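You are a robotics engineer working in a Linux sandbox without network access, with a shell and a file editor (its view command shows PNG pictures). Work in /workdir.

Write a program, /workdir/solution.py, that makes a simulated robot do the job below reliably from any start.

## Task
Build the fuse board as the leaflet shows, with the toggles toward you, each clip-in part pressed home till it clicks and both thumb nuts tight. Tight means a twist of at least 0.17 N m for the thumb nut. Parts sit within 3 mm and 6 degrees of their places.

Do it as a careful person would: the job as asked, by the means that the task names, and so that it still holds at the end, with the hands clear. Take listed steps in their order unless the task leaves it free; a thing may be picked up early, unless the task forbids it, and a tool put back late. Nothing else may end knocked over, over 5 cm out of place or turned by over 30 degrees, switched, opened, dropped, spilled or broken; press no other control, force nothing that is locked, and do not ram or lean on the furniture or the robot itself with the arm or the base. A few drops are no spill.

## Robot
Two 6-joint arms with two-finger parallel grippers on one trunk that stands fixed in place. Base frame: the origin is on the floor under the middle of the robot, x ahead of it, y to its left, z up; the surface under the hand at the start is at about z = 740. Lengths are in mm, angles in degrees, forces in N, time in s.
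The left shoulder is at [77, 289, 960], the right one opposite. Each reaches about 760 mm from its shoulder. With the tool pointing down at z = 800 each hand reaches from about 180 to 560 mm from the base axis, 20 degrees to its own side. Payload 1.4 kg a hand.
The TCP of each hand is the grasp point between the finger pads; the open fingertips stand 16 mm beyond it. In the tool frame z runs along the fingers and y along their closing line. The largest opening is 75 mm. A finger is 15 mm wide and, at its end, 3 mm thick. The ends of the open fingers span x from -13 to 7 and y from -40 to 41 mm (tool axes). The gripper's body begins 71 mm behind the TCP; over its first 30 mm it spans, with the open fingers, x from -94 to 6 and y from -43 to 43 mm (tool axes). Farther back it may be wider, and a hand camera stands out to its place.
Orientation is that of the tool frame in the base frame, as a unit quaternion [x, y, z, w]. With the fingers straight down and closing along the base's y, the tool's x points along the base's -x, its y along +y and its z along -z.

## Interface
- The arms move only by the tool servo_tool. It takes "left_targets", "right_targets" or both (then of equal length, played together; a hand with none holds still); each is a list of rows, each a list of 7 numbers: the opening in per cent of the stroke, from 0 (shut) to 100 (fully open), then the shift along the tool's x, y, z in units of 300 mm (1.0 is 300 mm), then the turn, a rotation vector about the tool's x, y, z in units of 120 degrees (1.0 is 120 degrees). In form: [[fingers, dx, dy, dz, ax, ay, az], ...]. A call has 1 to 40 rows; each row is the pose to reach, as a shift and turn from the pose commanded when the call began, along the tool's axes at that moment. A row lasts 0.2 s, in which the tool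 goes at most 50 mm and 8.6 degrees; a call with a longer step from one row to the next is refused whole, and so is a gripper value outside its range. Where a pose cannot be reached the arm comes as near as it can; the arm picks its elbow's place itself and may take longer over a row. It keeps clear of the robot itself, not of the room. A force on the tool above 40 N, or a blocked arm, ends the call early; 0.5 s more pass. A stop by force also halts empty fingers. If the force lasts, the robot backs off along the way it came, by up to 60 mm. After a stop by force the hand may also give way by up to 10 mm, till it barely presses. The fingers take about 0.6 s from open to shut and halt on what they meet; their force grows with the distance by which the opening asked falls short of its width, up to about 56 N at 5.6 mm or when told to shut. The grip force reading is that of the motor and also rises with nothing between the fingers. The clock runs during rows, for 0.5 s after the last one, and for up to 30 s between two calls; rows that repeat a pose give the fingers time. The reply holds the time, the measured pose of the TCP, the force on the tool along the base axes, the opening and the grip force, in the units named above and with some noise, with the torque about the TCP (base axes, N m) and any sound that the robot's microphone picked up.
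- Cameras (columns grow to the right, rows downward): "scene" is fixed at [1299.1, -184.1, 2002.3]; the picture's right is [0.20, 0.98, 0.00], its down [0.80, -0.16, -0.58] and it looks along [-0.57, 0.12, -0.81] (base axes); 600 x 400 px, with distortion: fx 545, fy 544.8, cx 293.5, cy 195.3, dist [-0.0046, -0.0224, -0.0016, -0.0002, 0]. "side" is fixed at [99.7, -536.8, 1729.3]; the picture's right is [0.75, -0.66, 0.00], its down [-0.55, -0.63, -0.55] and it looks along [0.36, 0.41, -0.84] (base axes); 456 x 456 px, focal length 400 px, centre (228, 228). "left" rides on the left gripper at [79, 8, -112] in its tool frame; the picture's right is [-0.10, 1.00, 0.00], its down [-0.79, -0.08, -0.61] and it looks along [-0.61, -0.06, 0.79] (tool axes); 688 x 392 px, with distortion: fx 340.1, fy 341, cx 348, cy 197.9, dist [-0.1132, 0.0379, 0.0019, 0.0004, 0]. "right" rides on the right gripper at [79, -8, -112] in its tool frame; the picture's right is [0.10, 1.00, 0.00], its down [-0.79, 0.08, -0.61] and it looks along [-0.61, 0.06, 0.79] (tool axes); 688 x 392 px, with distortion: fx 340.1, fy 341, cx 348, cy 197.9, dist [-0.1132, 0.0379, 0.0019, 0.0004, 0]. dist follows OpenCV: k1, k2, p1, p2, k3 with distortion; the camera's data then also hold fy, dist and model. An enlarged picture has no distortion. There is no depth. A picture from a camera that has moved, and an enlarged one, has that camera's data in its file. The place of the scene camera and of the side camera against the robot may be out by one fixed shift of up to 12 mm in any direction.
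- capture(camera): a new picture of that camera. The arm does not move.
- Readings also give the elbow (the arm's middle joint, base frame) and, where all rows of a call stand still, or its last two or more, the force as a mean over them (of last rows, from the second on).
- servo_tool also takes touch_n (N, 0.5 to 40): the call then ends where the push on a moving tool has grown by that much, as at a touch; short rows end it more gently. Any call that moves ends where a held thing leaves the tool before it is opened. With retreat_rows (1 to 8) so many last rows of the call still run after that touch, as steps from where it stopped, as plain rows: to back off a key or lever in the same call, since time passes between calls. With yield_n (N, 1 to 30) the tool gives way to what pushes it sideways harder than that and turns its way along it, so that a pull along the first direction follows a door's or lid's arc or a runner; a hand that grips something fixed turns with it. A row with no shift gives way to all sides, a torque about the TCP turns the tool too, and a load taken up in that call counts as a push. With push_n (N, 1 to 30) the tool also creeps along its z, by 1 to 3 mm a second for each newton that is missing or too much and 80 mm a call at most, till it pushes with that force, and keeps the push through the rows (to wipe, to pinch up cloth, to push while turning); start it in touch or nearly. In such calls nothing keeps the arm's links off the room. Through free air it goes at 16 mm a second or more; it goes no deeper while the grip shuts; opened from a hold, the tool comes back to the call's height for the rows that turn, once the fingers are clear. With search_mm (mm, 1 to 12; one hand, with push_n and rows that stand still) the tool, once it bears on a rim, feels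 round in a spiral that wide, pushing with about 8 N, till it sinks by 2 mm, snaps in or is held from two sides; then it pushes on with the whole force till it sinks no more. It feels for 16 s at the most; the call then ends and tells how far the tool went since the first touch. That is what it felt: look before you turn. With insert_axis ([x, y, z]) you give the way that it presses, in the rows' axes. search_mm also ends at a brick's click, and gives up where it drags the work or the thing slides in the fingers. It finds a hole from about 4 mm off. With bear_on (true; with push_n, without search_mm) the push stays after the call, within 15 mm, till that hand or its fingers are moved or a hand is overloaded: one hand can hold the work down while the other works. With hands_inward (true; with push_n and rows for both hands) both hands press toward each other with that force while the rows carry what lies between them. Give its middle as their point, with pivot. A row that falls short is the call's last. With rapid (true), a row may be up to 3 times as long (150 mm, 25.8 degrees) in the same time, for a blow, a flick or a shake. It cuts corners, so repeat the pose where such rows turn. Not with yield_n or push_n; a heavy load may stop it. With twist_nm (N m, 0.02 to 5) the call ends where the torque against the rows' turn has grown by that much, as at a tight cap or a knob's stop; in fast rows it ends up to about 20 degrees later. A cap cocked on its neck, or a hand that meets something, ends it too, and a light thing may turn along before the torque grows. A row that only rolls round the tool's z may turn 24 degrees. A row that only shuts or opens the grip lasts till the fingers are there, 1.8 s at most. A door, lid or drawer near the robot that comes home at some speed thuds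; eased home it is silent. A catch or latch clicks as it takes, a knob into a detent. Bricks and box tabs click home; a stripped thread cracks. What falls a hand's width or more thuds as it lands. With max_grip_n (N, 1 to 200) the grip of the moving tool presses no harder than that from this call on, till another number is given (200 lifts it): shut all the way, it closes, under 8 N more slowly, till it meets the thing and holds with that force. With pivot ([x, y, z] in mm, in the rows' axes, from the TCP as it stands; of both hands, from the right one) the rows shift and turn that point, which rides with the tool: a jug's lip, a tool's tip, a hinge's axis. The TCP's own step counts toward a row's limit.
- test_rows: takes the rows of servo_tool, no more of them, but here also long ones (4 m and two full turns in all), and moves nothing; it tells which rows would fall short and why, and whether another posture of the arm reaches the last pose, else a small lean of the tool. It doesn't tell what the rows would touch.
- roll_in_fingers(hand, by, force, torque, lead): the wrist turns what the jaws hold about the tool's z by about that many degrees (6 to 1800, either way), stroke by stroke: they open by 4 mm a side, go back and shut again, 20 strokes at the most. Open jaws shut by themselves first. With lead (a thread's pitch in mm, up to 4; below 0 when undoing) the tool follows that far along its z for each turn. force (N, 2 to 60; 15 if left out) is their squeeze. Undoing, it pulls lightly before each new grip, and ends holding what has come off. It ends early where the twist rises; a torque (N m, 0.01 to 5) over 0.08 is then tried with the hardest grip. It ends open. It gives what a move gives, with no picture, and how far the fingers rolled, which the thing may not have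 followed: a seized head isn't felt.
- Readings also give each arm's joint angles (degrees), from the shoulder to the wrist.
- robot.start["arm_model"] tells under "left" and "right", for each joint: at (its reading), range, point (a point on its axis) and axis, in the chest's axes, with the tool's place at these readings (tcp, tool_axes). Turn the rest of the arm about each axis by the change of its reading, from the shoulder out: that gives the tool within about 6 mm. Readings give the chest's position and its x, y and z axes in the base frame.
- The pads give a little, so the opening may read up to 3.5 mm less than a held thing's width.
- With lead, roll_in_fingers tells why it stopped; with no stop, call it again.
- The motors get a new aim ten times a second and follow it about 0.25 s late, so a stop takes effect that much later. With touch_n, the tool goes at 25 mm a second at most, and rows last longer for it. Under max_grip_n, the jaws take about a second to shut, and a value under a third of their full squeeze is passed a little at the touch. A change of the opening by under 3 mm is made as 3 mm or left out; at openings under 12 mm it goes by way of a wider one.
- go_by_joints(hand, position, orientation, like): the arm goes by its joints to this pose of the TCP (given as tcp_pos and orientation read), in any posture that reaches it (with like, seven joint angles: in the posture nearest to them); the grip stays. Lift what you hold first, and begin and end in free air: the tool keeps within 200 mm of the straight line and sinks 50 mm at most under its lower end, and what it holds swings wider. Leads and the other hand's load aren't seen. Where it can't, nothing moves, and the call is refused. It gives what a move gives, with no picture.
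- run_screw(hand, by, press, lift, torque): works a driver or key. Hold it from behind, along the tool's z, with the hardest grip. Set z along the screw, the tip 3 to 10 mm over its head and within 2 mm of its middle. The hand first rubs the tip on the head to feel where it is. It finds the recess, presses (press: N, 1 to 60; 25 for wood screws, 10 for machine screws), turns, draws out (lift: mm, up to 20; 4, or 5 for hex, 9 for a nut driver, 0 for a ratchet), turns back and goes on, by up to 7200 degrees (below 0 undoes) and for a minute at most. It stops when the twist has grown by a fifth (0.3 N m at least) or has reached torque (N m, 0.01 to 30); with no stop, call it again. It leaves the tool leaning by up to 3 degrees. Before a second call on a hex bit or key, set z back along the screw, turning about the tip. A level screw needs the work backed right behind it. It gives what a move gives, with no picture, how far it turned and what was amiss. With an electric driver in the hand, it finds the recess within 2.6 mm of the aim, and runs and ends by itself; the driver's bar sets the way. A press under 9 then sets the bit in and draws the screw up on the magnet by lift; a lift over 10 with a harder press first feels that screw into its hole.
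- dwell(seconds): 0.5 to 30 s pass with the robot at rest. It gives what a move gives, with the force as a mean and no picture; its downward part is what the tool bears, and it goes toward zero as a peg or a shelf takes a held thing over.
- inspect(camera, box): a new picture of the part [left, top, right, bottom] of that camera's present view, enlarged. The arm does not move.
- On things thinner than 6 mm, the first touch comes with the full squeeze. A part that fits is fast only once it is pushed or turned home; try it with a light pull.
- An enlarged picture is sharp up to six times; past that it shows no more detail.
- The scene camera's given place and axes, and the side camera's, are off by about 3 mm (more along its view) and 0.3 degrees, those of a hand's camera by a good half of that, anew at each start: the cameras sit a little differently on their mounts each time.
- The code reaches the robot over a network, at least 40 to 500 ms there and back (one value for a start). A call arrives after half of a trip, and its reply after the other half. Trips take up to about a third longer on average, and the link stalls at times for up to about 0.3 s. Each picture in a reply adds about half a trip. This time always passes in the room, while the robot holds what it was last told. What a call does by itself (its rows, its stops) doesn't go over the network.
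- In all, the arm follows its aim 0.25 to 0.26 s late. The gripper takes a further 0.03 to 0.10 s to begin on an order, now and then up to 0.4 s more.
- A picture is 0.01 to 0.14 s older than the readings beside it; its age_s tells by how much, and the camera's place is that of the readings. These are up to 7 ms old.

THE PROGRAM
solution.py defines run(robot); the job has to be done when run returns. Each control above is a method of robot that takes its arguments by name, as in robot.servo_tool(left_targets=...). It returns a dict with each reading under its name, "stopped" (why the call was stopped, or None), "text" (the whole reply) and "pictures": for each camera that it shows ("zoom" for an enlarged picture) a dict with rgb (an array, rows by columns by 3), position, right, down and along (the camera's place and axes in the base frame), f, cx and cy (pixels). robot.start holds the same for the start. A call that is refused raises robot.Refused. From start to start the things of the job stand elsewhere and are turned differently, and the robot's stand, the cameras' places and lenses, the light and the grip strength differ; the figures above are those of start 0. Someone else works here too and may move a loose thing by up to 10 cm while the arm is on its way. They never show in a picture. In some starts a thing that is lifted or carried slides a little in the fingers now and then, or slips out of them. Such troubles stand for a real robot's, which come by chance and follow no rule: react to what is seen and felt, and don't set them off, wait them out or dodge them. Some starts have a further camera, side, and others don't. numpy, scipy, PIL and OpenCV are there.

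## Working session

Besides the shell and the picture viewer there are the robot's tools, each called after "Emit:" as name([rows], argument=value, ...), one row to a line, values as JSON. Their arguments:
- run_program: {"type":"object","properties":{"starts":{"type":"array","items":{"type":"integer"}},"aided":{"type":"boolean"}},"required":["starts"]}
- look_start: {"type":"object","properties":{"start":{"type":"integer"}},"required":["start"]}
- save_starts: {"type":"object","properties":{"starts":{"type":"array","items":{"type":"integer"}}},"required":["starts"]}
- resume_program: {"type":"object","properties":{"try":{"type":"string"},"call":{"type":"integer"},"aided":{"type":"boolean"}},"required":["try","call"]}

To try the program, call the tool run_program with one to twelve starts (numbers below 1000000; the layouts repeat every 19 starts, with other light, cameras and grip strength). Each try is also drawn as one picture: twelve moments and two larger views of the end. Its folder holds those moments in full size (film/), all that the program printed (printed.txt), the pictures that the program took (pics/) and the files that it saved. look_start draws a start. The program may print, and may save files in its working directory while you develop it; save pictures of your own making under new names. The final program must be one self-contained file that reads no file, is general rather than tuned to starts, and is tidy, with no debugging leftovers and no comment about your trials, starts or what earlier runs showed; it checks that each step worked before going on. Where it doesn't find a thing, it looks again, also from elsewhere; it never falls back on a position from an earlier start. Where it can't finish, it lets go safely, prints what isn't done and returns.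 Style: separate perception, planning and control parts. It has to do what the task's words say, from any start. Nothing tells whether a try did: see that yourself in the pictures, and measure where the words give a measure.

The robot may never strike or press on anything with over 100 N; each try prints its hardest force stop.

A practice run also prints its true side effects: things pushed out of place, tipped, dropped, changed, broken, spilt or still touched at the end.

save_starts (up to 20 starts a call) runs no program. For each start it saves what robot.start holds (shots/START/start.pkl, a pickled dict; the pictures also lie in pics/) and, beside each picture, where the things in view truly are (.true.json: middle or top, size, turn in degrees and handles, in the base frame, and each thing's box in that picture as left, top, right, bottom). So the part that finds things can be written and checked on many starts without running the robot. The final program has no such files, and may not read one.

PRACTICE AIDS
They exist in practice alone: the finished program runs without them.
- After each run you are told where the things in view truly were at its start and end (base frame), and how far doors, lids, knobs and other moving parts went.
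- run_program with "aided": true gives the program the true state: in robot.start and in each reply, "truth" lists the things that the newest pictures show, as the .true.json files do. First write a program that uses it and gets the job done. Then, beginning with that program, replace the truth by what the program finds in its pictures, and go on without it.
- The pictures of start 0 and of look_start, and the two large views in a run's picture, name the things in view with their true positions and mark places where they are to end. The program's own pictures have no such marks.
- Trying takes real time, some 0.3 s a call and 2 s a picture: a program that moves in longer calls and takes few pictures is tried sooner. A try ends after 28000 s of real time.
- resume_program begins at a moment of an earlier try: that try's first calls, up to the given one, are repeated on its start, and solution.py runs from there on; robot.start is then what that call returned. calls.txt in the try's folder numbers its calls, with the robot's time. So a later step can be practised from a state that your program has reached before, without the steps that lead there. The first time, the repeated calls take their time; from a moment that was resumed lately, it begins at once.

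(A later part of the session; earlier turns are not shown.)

Emit:
run_program(starts=[1,2,10,18], aided=true)

```text
start 1: the program ran to its end; ended at 110 s after 65 calls; force stops 0; side effects: none; picture: runs/006_start1/film.png
truly, at the start (base frame, mm): fuse board hood middle [686.0, 352.0, 772.0], turned -112.0 degrees; red toggle main switch middle [397.0, -534.0, 758.0], turned 87.0 degrees; blue toggle safety switch middle [514.0, -577.0, 758.0], turned -135.0 degrees; green toggle breaker middle [477.0, -399.0, 776.0], turned -72.0 degrees; orange toggle breaker middle [572.0, -317.0, 776.0], turned -119.0 degrees; black toggle breaker middle [426.0, -461.0, 776.0], turned -100.0 degrees; black toggle breaker middle [610.0, -412.0, 776.0], turned -111.0 degrees; purple toggle breaker middle [440.0, -245.0, 776.0], turned -107.0 degrees; yellow toggle breaker middle [632.0, -518.0, 776.0], turned -55.0 degrees; end stop middle [636.0, -240.0, 745.0], turned -54.0 degrees; end stop middle [622.0, -26.0, 745.0], turned 179.0 degrees; blue terminal bar middle [299.0, -307.0, 747.0], turned -153.0 degrees; green terminal bar middle [379.0, -340.0, 747.0], turned -96.0 degrees; cable grommet middle [338.0, 10.0, 752.0], turned -111.0 degrees; cable grommet middle [525.0, 131.0, 752.0], turned -124.0 degrees; cable grommet middle [306.0, 328.0, 752.0], turned 102.0 degrees
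truly, at the end (base frame, mm): fuse board hood middle [686.0, 352.0, 772.0], turned -112.0 degrees; red toggle main switch middle [397.0, -534.0, 758.0], turned 87.0 degrees; blue toggle safety switch middle [514.0, -577.0, 758.0], turned -135.0 degrees; green toggle breaker middle [477.0, -399.0, 776.0], turned -72.0 degrees; orange toggle breaker middle [572.0, -317.0, 776.0], turned -119.0 degrees; black toggle breaker middle [426.0, -461.0, 776.0], turned -100.0 degrees; black toggle breaker middle [610.0, -412.0, 776.0], turned -111.0 degrees; purple toggle breaker middle [440.0, -245.0, 776.0], turned -107.0 degrees; yellow toggle breaker middle [632.0, -518.0, 776.0], turned -55.0 degrees; end stop middle [636.0, -240.0, 745.0], turned -54.0 degrees; end stop middle [622.0, -26.0, 745.0], turned 179.0 degrees; blue terminal bar middle [299.0, -307.0, 747.0], turned -153.0 degrees; green terminal bar middle [379.0, -340.0, 747.0], turned -96.0 degrees; cable grommet middle [338.0, 10.0, 752.0], turned -111.0 degrees; cable grommet middle [525.0, 131.0, 752.0], turned -124.0 degrees; cable grommet middle [306.0, 328.0, 752.0], turned 102.0 degrees
real 94.02864146232605

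start 2: the program ran to its end; ended at 89 s after 65 calls; force stops 0; side effects: none; picture: runs/006_start2/film.png
truly, at the start (base frame, mm): fuse board hood middle [706.0, 386.0, 772.0], turned 97.0 degrees; red toggle main switch middle [652.0, 97.0, 758.0], turned 155.0 degrees; blue toggle safety switch middle [484.0, -472.0, 758.0], turned 4.0 degrees; green toggle breaker middle [486.0, -313.0, 776.0], turned -80.0 degrees; orange toggle breaker middle [592.0, -176.0, 776.0], turned -83.0 degrees; black toggle breaker middle [467.0, -363.0, 776.0], turned -85.0 degrees; black toggle breaker middle [725.0, -295.0, 776.0], turned -86.0 degrees; purple toggle breaker middle [491.0, -271.0, 776.0], turned -92.0 degrees; yellow toggle breaker middle [653.0, -414.0, 776.0], turned -79.0 degrees; end stop middle [678.0, -143.0, 745.0], turned -32.0 degrees; end stop middle [280.0, 26.0, 745.0], turned -43.0 degrees; blue terminal bar middle [374.0, -200.0, 747.0], turned 30.0 degrees; green terminal bar middle [261.0, -153.0, 747.0], turned 94.0 degrees; cable grommet middle [375.0, 491.0, 752.0], turned -135.0 degrees; cable grommet middle [395.0, 226.0, 752.0], turned -20.0 degrees; cable grommet middle [335.0, 109.0, 752.0], turned 86.0 degrees
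truly, at the end (base frame, mm): fuse board hood middle [706.0, 386.0, 772.0], turned 97.0 degrees; red toggle main switch middle [652.0, 97.0, 758.0], turned 155.0 degrees; blue toggle safety switch middle [484.0, -472.0, 758.0], turned 4.0 degrees; green toggle breaker middle [486.0, -313.0, 776.0], turned -80.0 degrees; orange toggle breaker middle [592.0, -176.0, 776.0], turned -83.0 degrees; black toggle breaker middle [467.0, -363.0, 776.0], turned -85.0 degrees; black toggle breaker middle [725.0, -295.0, 776.0], turned -86.0 degrees; purple toggle breaker middle [491.0, -271.0, 776.0], turned -92.0 degrees; yellow toggle breaker middle [653.0, -414.0, 776.0], turned -79.0 degrees; end stop middle [678.0, -143.0, 745.0], turned -32.0 degrees; end stop middle [280.0, 26.0, 745.0], turned -43.0 degrees; blue terminal bar middle [374.0, -200.0, 747.0], turned 30.0 degrees; green terminal bar middle [261.0, -153.0, 747.0], turned 94.0 degrees; cable grommet middle [375.0, 491.0, 752.0], turned -135.0 degrees; cable grommet middle [395.0, 226.0, 752.0], turned -20.0 degrees; cable grommet middle [335.0, 109.0, 752.0], turned 86.0 degrees
real 84.49287605285645

start 10: the program ran to its end; ended at 95 s after 65 calls; force stops 0; side effects: none; picture: runs/006_start10/film.png
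truly, at the start (base frame, mm): fuse board hood middle [732.0, 245.0, 772.0], turned 132.0 degrees; red toggle main switch middle [671.0, -318.0, 758.0], turned -27.0 degrees; blue toggle safety switch middle [736.0, -559.0, 758.0], turned 67.0 degrees; green toggle breaker middle [371.0, -462.0, 776.0], turned -55.0 degrees; orange toggle breaker middle [358.0, -365.0, 776.0], turned -89.0 degrees; black toggle breaker middle [453.0, -527.0, 776.0], turned -86.0 degrees; black toggle breaker middle [502.0, -468.0, 776.0], turned -105.0 degrees; purple toggle breaker middle [455.0, -326.0, 776.0], turned -97.0 degrees; yellow toggle breaker middle [619.0, -548.0, 776.0], turned -78.0 degrees; end stop middle [635.0, -204.0, 745.0], turned 71.0 degrees; end stop middle [595.0, -436.0, 745.0], turned 76.0 degrees; blue terminal bar middle [305.0, -131.0, 747.0], turned -171.0 degrees; green terminal bar middle [310.0, -547.0, 747.0], turned 13.0 degrees; cable grommet middle [628.0, -32.0, 752.0], turned -1.0 degrees; cable grommet middle [249.0, -61.0, 752.0], turned -88.0 degrees; cable grommet middle [474.0, 179.0, 752.0], turned -150.0 degrees
truly, at the end (base frame, mm): fuse board hood middle [732.0, 245.0, 772.0], turned 132.0 degrees; red toggle main switch middle [671.0, -318.0, 758.0], turned -27.0 degrees; blue toggle safety switch middle [736.0, -559.0, 758.0], turned 67.0 degrees; green toggle breaker middle [371.0, -462.0, 776.0], turned -55.0 degrees; orange toggle breaker middle [358.0, -365.0, 776.0], turned -89.0 degrees; black toggle breaker middle [453.0, -527.0, 776.0], turned -86.0 degrees; black toggle breaker middle [502.0, -468.0, 776.0], turned -105.0 degrees; purple toggle breaker middle [455.0, -326.0, 776.0], turned -97.0 degrees;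 yellow toggle breaker middle [619.0, -548.0, 776.0], turned -78.0 degrees; end stop middle [635.0, -204.0, 745.0], turned 71.0 degrees; end stop middle [595.0, -436.0, 745.0], turned 76.0 degrees; blue terminal bar middle [305.0, -131.0, 747.0], turned -171.0 degrees; green terminal bar middle [310.0, -547.0, 747.0], turned 13.0 degrees; cable grommet middle [628.0, -32.0, 752.0], turned -1.0 degrees; cable grommet middle [249.0, -61.0, 752.0], turned -88.0 degrees; cable grommet middle [474.0, 179.0, 752.0], turned -150.0 degrees
real 86.51852869987488

start 18: the program ran to its end; ended at 105 s after 65 calls; force stops 0; side effects: none; picture: runs/006_start18/film.png
truly, at the start (base frame, mm): fuse board hood middle [640.0, 456.0, 772.0], turned 105.0 degrees; red toggle main switch middle [655.0, 54.0, 758.0], turned 58.0 degrees; blue toggle safety switch middle [265.0, -332.0, 758.0], turned -72.0 degrees; green toggle breaker middle [568.0, -239.0, 776.0], turned -84.0 degrees; orange toggle breaker middle [568.0, -98.0, 776.0], turned -53.0 degrees; black toggle breaker middle [453.0, -325.0, 776.0], turned -116.0 degrees; black toggle breaker middle [679.0, -250.0, 776.0], turned -61.0 degrees; purple toggle breaker middle [485.0, -177.0, 776.0], turned -86.0 degrees; yellow toggle breaker middle [653.0, -331.0, 776.0], turned -92.0 degrees; end stop middle [374.0, -81.0, 745.0], turned -97.0 degrees; end stop middle [329.0, 74.0, 745.0], turned 57.0 degrees; blue terminal bar middle [664.0, -133.0, 747.0], turned 168.0 degrees; green terminal bar middle [245.0, -51.0, 747.0], turned -75.0 degrees; cable grommet middle [393.0, 437.0, 752.0], turned -113.0 degrees; cable grommet middle [400.0, 368.0, 752.0], turned 174.0 degrees;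 cable grommet middle [303.0, 204.0, 752.0], turned -11.0 degrees
truly, at the end (base frame, mm): fuse board hood middle [640.0, 456.0, 772.0], turned 105.0 degrees; red toggle main switch middle [655.0, 54.0, 758.0], turned 58.0 degrees; blue toggle safety switch middle [265.0, -332.0, 758.0], turned -72.0 degrees; green toggle breaker middle [568.0, -239.0, 776.0], turned -84.0 degrees; orange toggle breaker middle [568.0, -98.0, 776.0], turned -53.0 degrees; black toggle breaker middle [453.0, -325.0, 776.0], turned -116.0 degrees; black toggle breaker middle [679.0, -250.0, 776.0], turned -61.0 degrees; purple toggle breaker middle [485.0, -177.0, 776.0], turned -86.0 degrees; yellow toggle breaker middle [653.0, -331.0, 776.0], turned -92.0 degrees; end stop middle [374.0, -81.0, 745.0], turned -97.0 degrees; end stop middle [329.0, 74.0, 745.0], turned 57.0 degrees; blue terminal bar middle [664.0, -133.0, 747.0], turned 168.0 degrees; green terminal bar middle [245.0, -51.0, 747.0], turned -75.0 degrees; cable grommet middle [393.0, 437.0, 752.0], turned -113.0 degrees; cable grommet middle [400.0, 368.0, 752.0], turned 174.0 degrees; cable grommet middle [303.0, 204.0, 752.0], turned -11.0 degrees
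real 93.95309257507324
```

```bash
ls /workdir/runs
```

```text
002_start0
003_start0
004_start0
005_start0
006_start1
006_start10
006_start18
006_start2
```

```bash
cd /workdir && ls -la . dev src runs && wc -l dev/*.py src/*.py
```

```text
.:
total 44
drwxr-xr-x  8 agent agent 4096 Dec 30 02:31 .
drwxr-xr-x 22 root  root  4096 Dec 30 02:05 ..
drwxr-xr-x  2 agent agent 4096 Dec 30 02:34 dev
drwxr-xr-x  2 agent agent 4096 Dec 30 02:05 pics
drwxr-xr-x 10 agent agent 4096 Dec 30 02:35 runs
drwxr-xr-x 21 agent agent 4096 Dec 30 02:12 shots
-rw-r--r--  1 agent agent 5415 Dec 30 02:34 solution.py
drwxr-xr-x  2 agent agent 4096 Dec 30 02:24 src
drwxr-xr-x  3 agent agent 4096 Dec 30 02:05 start0

dev:
total 13180
drwxr-xr-x 2 agent agent    4096 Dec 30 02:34 .
drwxr-xr-x 8 agent agent    4096 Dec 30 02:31 ..
-rw-r--r-- 1 agent agent 2299111 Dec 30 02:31 a.png
-rw-r--r-- 1 agent agent 3421344 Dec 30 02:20 b.png
-rw-r--r-- 1 agent agent    1895 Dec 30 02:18 base.py
-rw-r--r-- 1 agent agent    6884 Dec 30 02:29 board.pkl
-rw-r--r-- 1 agent agent  833838 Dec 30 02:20 c.png
-rw-r--r-- 1 agent agent    1848 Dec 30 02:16 exp1.py
-rw-r--r-- 1 agent agent    2017 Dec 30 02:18 exp2.py
-rw-r--r-- 1 agent agent    1875 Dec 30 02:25 exp3.py
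-rw-r--r-- 1 agent agent    1459 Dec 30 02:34 exp4.py
-rw-r--r-- 1 agent agent    1253 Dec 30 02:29 fitboard.py
-rw-r--r-- 1 agent agent    2688 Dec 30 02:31 fitparts.py
-rw-r--r-- 1 agent agent     920 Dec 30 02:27 fric.py
-rw-r--r-- 1 agent agent    1321 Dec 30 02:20 hand.py
-rw-r--r-- 1 agent agent    2061 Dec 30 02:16 kin.py
-rw-r--r-- 1 agent agent     751 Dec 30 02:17 mont.py
-rw-r--r-- 1 agent agent    4899 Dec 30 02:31 params.py
-rw-r--r-- 1 agent agent     946 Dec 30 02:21 rect.py
-rw-r--r-- 1 agent agent 2185602 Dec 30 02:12 scenes0.png
-rw-r--r-- 1 agent agent 2203926 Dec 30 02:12 scenes1.png
-rw-r--r-- 1 agent agent 2061744 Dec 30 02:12 scenes2.png
-rw-r--r-- 1 agent agent  394076 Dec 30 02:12 scenes3.png
-rw-r--r-- 1 agent agent    3400 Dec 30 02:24 tools.py

runs:
total 40
drwxr-xr-x 10 agent agent 4096 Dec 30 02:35 .
drwxr-xr-x  8 agent agent 4096 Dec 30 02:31 ..
drwxr-xr-x  4 agent agent 4096 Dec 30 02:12 002_start0
drwxr-xr-x  4 agent agent 4096 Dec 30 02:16 003_start0
drwxr-xr-x  4 agent agent 4096 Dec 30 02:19 004_start0
drwxr-xr-x  4 agent agent 4096 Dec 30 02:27 005_start0
drwxr-xr-x  4 agent agent 4096 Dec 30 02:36 006_start1
drwxr-xr-x  4 agent agent 4096 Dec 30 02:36 006_start10
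drwxr-xr-x  4 agent agent 4096 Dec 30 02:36 006_start18
drwxr-xr-x  4 agent agent 4096 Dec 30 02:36 006_start2

src:
total 24
drwxr-xr-x 2 agent agent 4096 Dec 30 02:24 .
drwxr-xr-x 8 agent agent 4096 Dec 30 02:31 ..
-rw-r--r-- 1 agent agent 5714 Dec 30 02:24 10_geometry.py
-rw-r--r-- 1 agent agent 8110 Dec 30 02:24 30_vision.py
   32 dev/base.py
   37 dev/exp1.py
   42 dev/exp2.py
   40 dev/exp3.py
   23 dev/exp4.py
   19 dev/fitboard.py
   37 dev/fitparts.py
   16 dev/fric.py
   20 dev/hand.py
   37 dev/kin.py
   13 dev/mont.py
   74 dev/params.py
   15 dev/rect.py
   49 dev/tools.py
  153 src/10_geometry.py
  143 src/30_vision.py
  750 total
```

```bash
cd /workdir && cat dev/kin.py dev/base.py dev/exp4.py
```

```text
import numpy as np
from scipy.spatial.transform import Rotation as Rot
SIDE={'left':1,'right':-1}
LIM=np.array([[-148,173],[-88,118],[2,175],[-88,88],[2,178],[-118,118]],float)
def rx(a):
    c,s=np.cos(np.radians(a)),np.sin(np.radians(a));return np.array([[1,0,0],[0,c,-s],[0,s,c]])
def ry(a):
    c,s=np.cos(np.radians(a)),np.sin(np.radians(a));return np.array([[c,0,s],[0,1,0],[-s,0,c]])
def rz(a):
    c,s=np.cos(np.radians(a)),np.sin(np.radians(a));return np.array([[c,-s,0],[s,c,0],[0,0,1]])
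def pose(R=np.eye(3),p=(0,0,0)):
    T=np.eye(4);T[:3,:3]=R;T[:3,3]=p;return T
def inv(T):
    return pose(T[:3,:3].T,-T[:3,:3].T@T[:3,3])
def frames(h,q):
    s=SIDE[h];F=[pose(rz(-s*q[0]),(60,300*s,960))]
    for R,p in ((ry(q[1]),(20,0,0)),(ry(q[2]),(0,0,264)),(ry(q[3]),(-60,0,245)),(rx(-s*(q[4]-90)),(0,0,74)),(rz(-s*q[5]),(0,0,35.3)),(np.eye(3),(44,0,131))):
        F.append(F[-1]@pose(R,p))
    return F
def fk(h,q): return frames(h,q)[-1]
def ik(h,T):
    s=SIDE[h];R=T[:3,:3];W=T[:3,3]-R@[44,0,166.3]-[60,300*s,960]
    az=np.degrees(np.arctan2(W[1],W[0]));M=rz(-az)@R
    b=np.degrees(np.arcsin(np.clip(-M[1,2],-1,1)));th=np.degrees(np.arctan2(M[0,2],M[2,2]))%360;c=np.degrees(np.arctan2(M[1,0],M[1,1]))
    r=np.hypot(W[0],W[1])-20-74*np.sin(np.radians(th));z=W[2]-74*np.cos(np.radians(th))
    L1,L2=264,np.hypot(60,245);d=np.hypot(r,z);k=(d*d-L1*L1-L2*L2)/(2*L1*L2)
    if abs(k)>1: return None
    e=np.arccos(k);q2=np.degrees(np.arctan2(r,z)-np.arctan2(L2*np.sin(e),L1+L2*np.cos(e)));q3=np.degrees(e+np.arctan2(60,245))
    q=np.array([-s*az,q2,q3,th-q2-q3,90-s*b,-s*c])
    return q if (q>=LIM[:,0]).all() and (q<=LIM[:,1]).all() else None
def down(yaw=0,tilt=0,side=0):
    "yaw: direction the camera looks to; tilt: fingers lean that way"
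    return rz(yaw)@ry(180-tilt)@rx(side)
def read(r,h): return pose(Rot.from_quat(r[h+'_orientation']).as_matrix(),r[h+'_tcp_pos'])
def joints(r,h): return np.array(r[h+'_joint angles'])[[0,1,3,4,5,6]]
def diff(A,B):
    return B[:3,3]-A[:3,3],np.degrees(Rot.from_matrix(B[:3,:3]@A[:3,:3].T).as_rotvec())
np.set_printoptions(precision=1,suppress=True,linewidth=200)
import pickle,cv2
LOG=[]
class Arm:
    def __init__(s,robot,h):
        s.r=robot;s.h=h;s.cmd=read(robot.start,h);s.g=100
    def go(s,T,step=30,hold=2,quiet=False,**kw):
        D=inv(s.cmd)@T;rv=np.degrees(Rot.from_matrix(D[:3,:3]).as_rotvec())
        n=int(max(1,np.ceil(np.linalg.norm(D[:3,3])/step),np.ceil(np.linalg.norm(rv)/7)))
        rows=[[s.g,*(D[:3,3]*min(k,n)/n/300),*(rv*min(k,n)/n/120)] for k in range(1,n+1+hold)]
        r=s.r.servo_tool(**{s.h+'_targets':[list(map(float,x)) for x in rows]},**kw)
        s.cmd=T.copy();s.last=r
        if not quiet: print(s.h,'t',r['time_s'],'cmd',T[:3,3],'err',*diff(T,read(r,s.h)),'F',r[s.h+'_ft_force'],r['stopped'])
        LOG.append(('go',s.h,T,{k:v for k,v in r.items() if k!='pictures'}))
        return r
    def snap(s,box=None):
        r=s.r.capture(camera=s.h) if box is None else s.r.inspect(camera=s.h,box=box)
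        LOG.append(('pic',s.h,s.last and {k:v for k,v in s.last.items() if k!='pictures'},r['pictures'],r.get('truth')))
        return r
def look(P,dist,yaw,tilt=0,side=0):
    R=down(yaw,tilt,side);d=np.array([-np.sin(np.radians(20)),0,np.cos(np.radians(20))])
    return pose(R,np.array(P)-R@(np.array([79,0,-112])+dist*d))
def ground(p,u,v,z=740):
    d=p['along']+p['right']*(u-p['cx'])/p['f']+p['down']*(v-p['cy'])/p['f']
    return p['position']+d*(z-p['position'][2])/d[2]
def pix(p,P):
    d=np.array(P)-p['position'];return np.array([p['cx']+p['f']*(d@p['right'])/(d@p['along']),p['cy']+p['f']*(d@p['down'])/(d@p['along'])])
def zoom_on(robot,cam,P,half):
    p=robot.start['pictures'][cam];u,v=pix(p,P);H,W=p['rgb'].shape[:2]
    r=robot.inspect(camera=cam,box=[int(u-half),int(v-half*H/W),int(u+half),int(v+half*H/W)])
    LOG.append(('pic',cam,None,r['pictures'],r.get('truth')));return r
def save(): pickle.dump(LOG,open('log.pkl','wb'))
import time
def run(robot):
    t0=time.time()
    L=Arm(robot,'left');R=Arm(robot,'right');rng=np.random.default_rng(int(robot.start['left_tcp_pos'][0]*10))
    LOG.append(('start',robot.start))
    for cam in ('scene',):
        for P in ((480,-30,750),(480,-380,750),(480,320,750)): zoom_on(robot,cam,P,130)
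    L.go(pose(down(0),(300,330,1000)),quiet=True);R.go(pose(down(0),(300,-380,1000)),quiet=True)
    for A in (L,R):
        s=SIDE[A.h];n=0
        if s>0:
            A.go(pose(down(-10,15),(420,40,1000)),quiet=True);A.snap([130,40,500,251])
        while n<13:
            T=look((480+rng.normal()*30,-30+rng.normal()*40,755),rng.uniform(240,480),-s*rng.uniform(-50,140),rng.uniform(-10,40),rng.normal()*12)
            q=ik(A.h,T)
            if q is None or T[2,3]<880 or T[0,3]>540 or T[0,3]<280 or q[2]<25 or (np.minimum(q-LIM[:,0],LIM[:,1]-q)<6).any() or s*T[1,3]<-120: continue
            D=inv(A.cmd)@T;rv=Rot.from_matrix(D[:3,:3]).as_rotvec()
            if np.linalg.norm(rv)>2 or any(ik(A.h,A.cmd@pose(Rot.from_rotvec(rv*k).as_matrix(),D[:3,3]*k)) is None for k in np.linspace(0,1,12)): continue
            A.go(T,quiet=True,hold=3);A.snap();n+=1
        for T in ((pose(down(0,0),(330,330*s,1040)),pose(down(0,-10),(300,380*s,1040)),pose(down(0,15),(480,380*s,1000)))):
            if ik(A.h,T) is not None: A.go(T,quiet=True);A.snap()
        A.go(pose(down(0),(300,350*s,1000)),quiet=True)
    save();print('real',time.time()-t0)
```

```bash
cd /workdir && cat src/10_geometry.py src/30_vision.py
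```

```text
import itertools
from dataclasses import dataclass, field

import cv2
import numpy as np
from scipy.spatial.transform import Rotation

# ======================================================================================
# Geometry. Lengths are in mm, angles in degrees, poses are 4 x 4 matrices.
# ======================================================================================

X, Y, Z = np.eye(3)


def rot_x(angle):
    c, s = np.cos(np.radians(angle)), np.sin(np.radians(angle))
    return np.array([[1, 0, 0], [0, c, -s], [0, s, c]])


def rot_y(angle):
    c, s = np.cos(np.radians(angle)), np.sin(np.radians(angle))
    return np.array([[c, 0, s], [0, 1, 0], [-s, 0, c]])


def rot_z(angle):
    c, s = np.cos(np.radians(angle)), np.sin(np.radians(angle))
    return np.array([[c, -s, 0], [s, c, 0], [0, 0, 1]])


def rotation(vector):
    return cv2.Rodrigues(np.radians(np.asarray(vector, float)))[0]


def rotation_vector(matrix):
    return Rotation.from_matrix(matrix).as_rotvec(degrees=True)


def pose(turn=np.eye(3), place=(0, 0, 0)):
    result = np.eye(4)
    result[:3, :3], result[:3, 3] = turn, place
    return result


def shift(*offset):
    return pose(place=np.ravel(offset))


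def inverse(frame):
    return pose(frame[:3, :3].T, -frame[:3, :3].T @ frame[:3, 3])


def apply(frame, points):
    return np.asarray(points, float) @ frame[:3, :3].T + frame[:3, 3]


def twist(step):
    """The small pose given by three shifts and a rotation vector."""
    return pose(rotation(step[3:]), step[:3])


def untwist(frame):
    return np.r_[frame[:3, 3], rotation_vector(frame[:3, :3])]


def blend(first, second, share):
    return first @ twist(untwist(inverse(first) @ second) * share)


def norm(vectors):
    return np.linalg.norm(vectors, axis=-1)


def unit(vectors):
    return vectors / np.maximum(norm(vectors), 1e-9)[..., None]


def heading(vector):
    return np.degrees(np.arctan2(vector[1], vector[0]))


def angle_between(first, second):
    return np.degrees(np.arccos(np.clip(unit(first) @ unit(second), -1, 1)))


class Solid:
    """A convex body between two parallel outlines with equally many corners."""

    def __init__(self, paint, bottom, top):
        count = len(bottom)
        self.paint = paint
        self.corners = np.vstack([bottom, top]).astype(float)
        self.centre = self.corners.mean(0)
        ring, after = np.arange(count), (np.arange(count) + 1) % count
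        a, b, c = (self.corners[np.r_[i]] for i in ((ring, 0, count), (after, 1, count + 1), (ring + count, 2, count + 2)))
        normals = unit(np.cross(b - a, c - a))
        normals *= np.sign(np.sum(normals * (a - self.centre), 1))[:, None]
        self.planes = np.c_[normals, -np.sum(normals * a, 1)]
        self.ends = np.c_[np.r_[ring, ring + count, after], np.r_[after, after + count, after + count]]
        self.sides = normals[np.c_[np.r_[ring, ring, ring], np.r_[0 * ring + count, 0 * ring + count + 1, after]]]

    def moved(self, frame):
        return Solid(self.paint, *np.split(apply(frame, self.corners), 2))


def prism(paint, outline, axis, low, high):
    """An outline in the other two axes, drawn out along one axis."""
    return Solid(paint, *(np.insert(np.array(outline, float), axis, end, axis=1) for end in (low, high)))


def box(paint, x, y, z):
    """A box; each extent is a pair of limits or half of a centred length."""
    (x0, x1), (y0, y1), (z0, z1) = ((-e, e) if np.isscalar(e) else e for e in (x, y, z))
    return prism(paint, [(x0, y0), (x1, y0), (x1, y1), (x0, y1)], 2, z0, z1)


def disc(paint, x, y, radius, z, facets=20):
    angles = np.arange(facets) * 2 * np.pi / facets
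    return prism(paint, np.c_[x + radius * np.cos(angles), y + radius * np.sin(angles)], 2, *z)


class Shape:
    """A rigid thing made of painted convex solids."""

    def __init__(self, solids):
        self.solids = solids
        self.paints = np.array([s.paint for s in solids])
        self.centres = np.array([s.centre for s in solids])
        self.radii = np.array([norm(s.corners - s.centre).max() for s in solids])
        self.planes = np.tile([0, 0, 0, -1e6], (len(solids), max(len(s.planes) for s in solids), 1))
        for index, solid in enumerate(solids):
            self.planes[index, :len(solid.planes)] = solid.planes
        self.corners = np.vstack([s.corners for s in solids])
        starts = np.cumsum([0] + [len(s.corners) for s in solids])
        self.ends = np.vstack([s.ends + start for s, start in zip(solids, starts)])
        self.sides = np.vstack([s.sides for s in solids])
        self.low, self.high = self.corners.min(0), self.corners.max(0)
        self.middle = (self.low + self.high) / 2
        self.radius = norm(self.corners - self.middle).max()

    def trace(self, eye, rays):
        """Distance, paint and surface normal where unit rays from the eye first hit."""
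        distance, paint, normal = np.full(len(rays), np.inf), np.zeros(len(rays), int), np.zeros((len(rays), 3))
        offsets = self.centres - eye
        ray, solid = np.nonzero(norm(offsets) ** 2 - (rays @ offsets.T) ** 2 < self.radii ** 2)
        slope = np.einsum('nkc,nc->nk', self.planes[solid, :, :3], rays[ray]) + 1e-12
        reach = -(self.planes @ np.r_[eye, 1])[solid] / slope
        entries = np.where(slope < 0, reach, -np.inf)
        entry, face = entries.max(1), entries.argmax(1)
        hits = np.nonzero((entry < np.where(slope > 0, reach, np.inf).min(1)) & (entry > 0))[0]
        hits = hits[np.argsort(-entry[hits])]
        distance[ray[hits]], paint[ray[hits]] = entry[hits], self.paints[solid[hits]]
        normal[ray[hits]] = self.planes[solid[hits], face[hits], :3]
        return distance, paint, normal


# ======================================================================================
# Perception: pictures, and fitting a shape's edges to them
# ======================================================================================

def opponent(rgb):
    """Brightness and two colour differences."""
    return rgb @ np.array([[1 / 3, 1.2, -.6], [1 / 3, -1.2, -.6], [1 / 3, 0, 1.2]], np.float32)


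class View:
    """A picture without distortion, with the pose of its camera and whatever blocks its sight."""

    def __init__(self, picture, frame=None, balance=None):
        rgb, self.f = picture['rgb'], picture['f']
        self.centre = np.array([picture['cx'], picture['cy']]) - .5
        self.valid = np.ones(rgb.shape[:2], np.uint8)
        if 'dist' in picture:
            margin = np.array(rgb.shape[1::-1]) // 24
            lens = np.array([[self.f, 0, self.centre[0]], [0, picture.get('fy', self.f), self.centre[1]], [0, 0, 1]])
            self.centre = self.centre + margin
            ideal = np.array([[self.f, 0, self.centre[0]], [0, self.f, self.centre[1]], [0, 0, 1]])
            size = tuple(int(n) for n in rgb.shape[1::-1] + 2 * margin)
            maps = cv2.initUndistortRectifyMap(lens, np.asarray(picture['dist']), None, ideal, size, cv2.CV_32FC1)
            rgb = cv2.remap(rgb, *maps, cv2.INTER_CUBIC, borderMode=cv2.BORDER_REPLICATE)
            self.valid = cv2.remap(self.valid, *maps, cv2.INTER_NEAREST)
        self.valid = cv2.erode(self.valid, np.ones((5, 5), np.uint8), borderValue=0)
        if frame is None:
            axes = np.c_[picture['right'], picture['down'], picture['along']]
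            frame = pose(Rotation.from_matrix(axes).as_matrix(), picture['position'])
        self.raw, self.frame = rgb, frame
        self.balance = np.full(3, .01) if balance is None else balance
        self.blockers = []
        self.slopes = {}

    def project(self, points):
        local = apply(inverse(self.frame), points)
        return local[..., :2] / np.maximum(local[..., 2:], 1) * self.f + self.centre

    def rays(self, pixels):
        flat = (np.asarray(pixels) - self.centre) / self.f
        return unit(np.concatenate([flat, np.ones_like(flat[..., :1])], -1) @ self.frame[:3, :3].T)

    def on_plane(self, pixels, height):
        rays = self.rays(pixels)
        return self.frame[:3, 3] + rays * (height - self.frame[2, 3]) / np.minimum(rays[..., 2:], -1e-3)

    def covers(self, pixels):
        return self.lookup(self.valid, pixels, cv2.INTER_NEAREST) > 0

    @staticmethod
    def lookup(image, pixels, method=cv2.INTER_LINEAR):
        pixels = np.asarray(pixels, np.float32)
        count = pixels.size // 2
        grid = np.resize(pixels, (count // 512 + 1, 512, 2))
        values = cv2.remap(image, grid, None, method).reshape(-1, *image.shape[2:])
        return values[:count].reshape(pixels.shape[:-1] + image.shape[2:])

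    def gradients(self, blur):
        if blur not in self.slopes:
            smooth = cv2.GaussianBlur(opponent((self.raw * self.balance).astype(np.float32)), (0, 0), blur)
            self.slopes[blur] = [cv2.Scharr(smooth, -1, *order, scale=np.hypot(blur, 1) * 2.5 / 32) for order in ((1, 0), (0, 1))]
        return self.slopes[blur]

    def trace(self, things, pixels):
        """Distance, paint, normal and index of the nearest of some placed shapes along each pixel's ray."""
        rays = self.rays(pixels)
        best = [np.full(len(rays), np.inf), np.zeros(len(rays), int), np.zeros((len(rays), 3)), np.full(len(rays), -1)]
        for index, (shape, frame) in enumerate(things):
            eye, local = apply(inverse(frame), self.frame[:3, 3]), rays @ frame[:3, :3]
            offset = shape.middle - eye
            near = np.nonzero(offset @ offset - (local @ offset) ** 2 < shape.radius ** 2)[0]
            if len(near):
                distance, paint, normal = shape.trace(eye, local[near])
                nearer = distance < best[0][near]
                for store, values in zip(best, (distance, paint, normal, np.full(len(near), index))):
                    store[near[nearer]] = values[nearer]
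        return best


class Outline:
    """Points on the edges of a placed shape that a view shows, and the contrast expected there."""

    def __init__(self, view, shape, frame, others=(), count=400, backdrop=WOOD):
        eye = apply(inverse(frame), view.frame[:3, 3])
        tails, heads = shape.corners[shape.ends[:, 0]], shape.corners[shape.ends[:, 1]]
        facing = np.einsum('nkc,nc->nk', shape.sides, eye - tails) > 0
        sharp = np.sum(shape.sides[:, 0] * shape.sides[:, 1], 1) < .88
        spans = view.project(apply(frame, heads)) - view.project(apply(frame, tails))
        lengths = np.minimum(norm(spans), 900) * ((facing.any(1) & sharp) | (facing[:, 0] != facing[:, 1]))
        total = np.cumsum(lengths)
        marks = np.arange(.5, total[-1], max(2, total[-1] / count / 2))
        edge = np.searchsorted(total, marks)
        share = 1 - (total[edge] - marks) / lengths[edge]
        points = tails[edge] + share[:, None] * (heads - tails)[edge]
        pixels = view.project(apply(frame, points))
        normals = unit(spans[edge]) @ [[0, 1], [-1, 0]]
        things = [(shape, frame), *others, *view.blockers]
        seen = view.trace(things, np.vstack([pixels, pixels - 1.2 * normals, pixels + 1.2 * normals]))
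        distance, paint, face, owner = (np.split(values, 3) for values in seen)
        depth = norm(points - eye)
        paints = [np.where(owner[k] < 0, backdrop, paint[k]) for k in (1, 2)]
        step = np.abs(np.minimum(distance[1], 1e4) - np.minimum(distance[2], 1e4)) > 4 + 12 * depth / view.f
        crease = (np.sum(face[1] * face[2], 1) < .88) | step
        hidden = distance[0] < depth - .3
        for k in (1, 2):
            hidden |= (owner[k] > 0) & (distance[k] < depth - 6)
        keep = ~hidden & view.covers(pixels) & ((paints[0] != paints[1]) | crease)
        self.view, self.edge, self.share = view, edge[keep], share[keep]
        self.points, self.pixels, self.normals = points[keep], pixels[keep], normals[keep]
        self.contrast = opponent(PALETTE[paints[1][keep]] - PALETTE[paints[0][keep]])
        self.weights = np.where(norm(self.contrast) > 0, 1, .5)

    def motion(self, frame, pivot):
        """How far each point moves across its edge, in pixels, per unit of a twist in the pivot's frame."""
        local = apply(inverse(self.view.frame) @ frame, self.points)
        across = np.c_[self.normals, -np.sum(self.normals * local[:, :2], 1) / local[:, 2]] * self.view.f / local[:, 2:]
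        across = across @ (inverse(self.view.frame) @ pivot)[:3, :3]
        return np.c_[across, np.radians(np.cross(apply(inverse(pivot) @ frame, self.points), across))]

    def responses(self, reach, blur):
        """How well the picture shows each edge at offsets from -reach to reach steps of one blur."""
        offsets = np.arange(-reach, reach + 1) * blur
        pixels = self.pixels[:, None] + offsets[:, None] * self.normals[:, None]
        gx, gy = (self.view.lookup(image, pixels) for image in self.view.gradients(blur))
        nx, ny = self.normals[:, 0, None, None], self.normals[:, 1, None, None]
        across, along = gx * nx + gy * ny, norm(gy * nx - gx * ny)
        size = norm(across)
        agreement = np.einsum('nkc,nc->nk', across, unit(self.contrast)) / (size + 1e-6)
        agreement[norm(self.contrast) == 0] = 1
        return size * np.clip(1 - (along / (size + 1e-6)) ** 2, 0, 1) * np.clip(.5 + agreement, 0, 1)

    def candidates(self, reach, blur):
        """Offsets in pixels and strengths of the picture's edges near each point."""
        response = self.responses(reach + 1, blur)
        before, here, after = response[:, :-2], response[:, 1:-1], response[:, 2:]
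        peak = (here > before) & (here >= after)
        fraction = np.where(peak, (before - after) / np.minimum(2 * (before + after - 2 * here), -1e-9), 0)
        return (np.arange(-reach, reach + 1) + fraction) * blur, peak * here ** 2 / (here ** 2 + EDGE_CONTRAST ** 2)


EDGE_CONTRAST = .1
```

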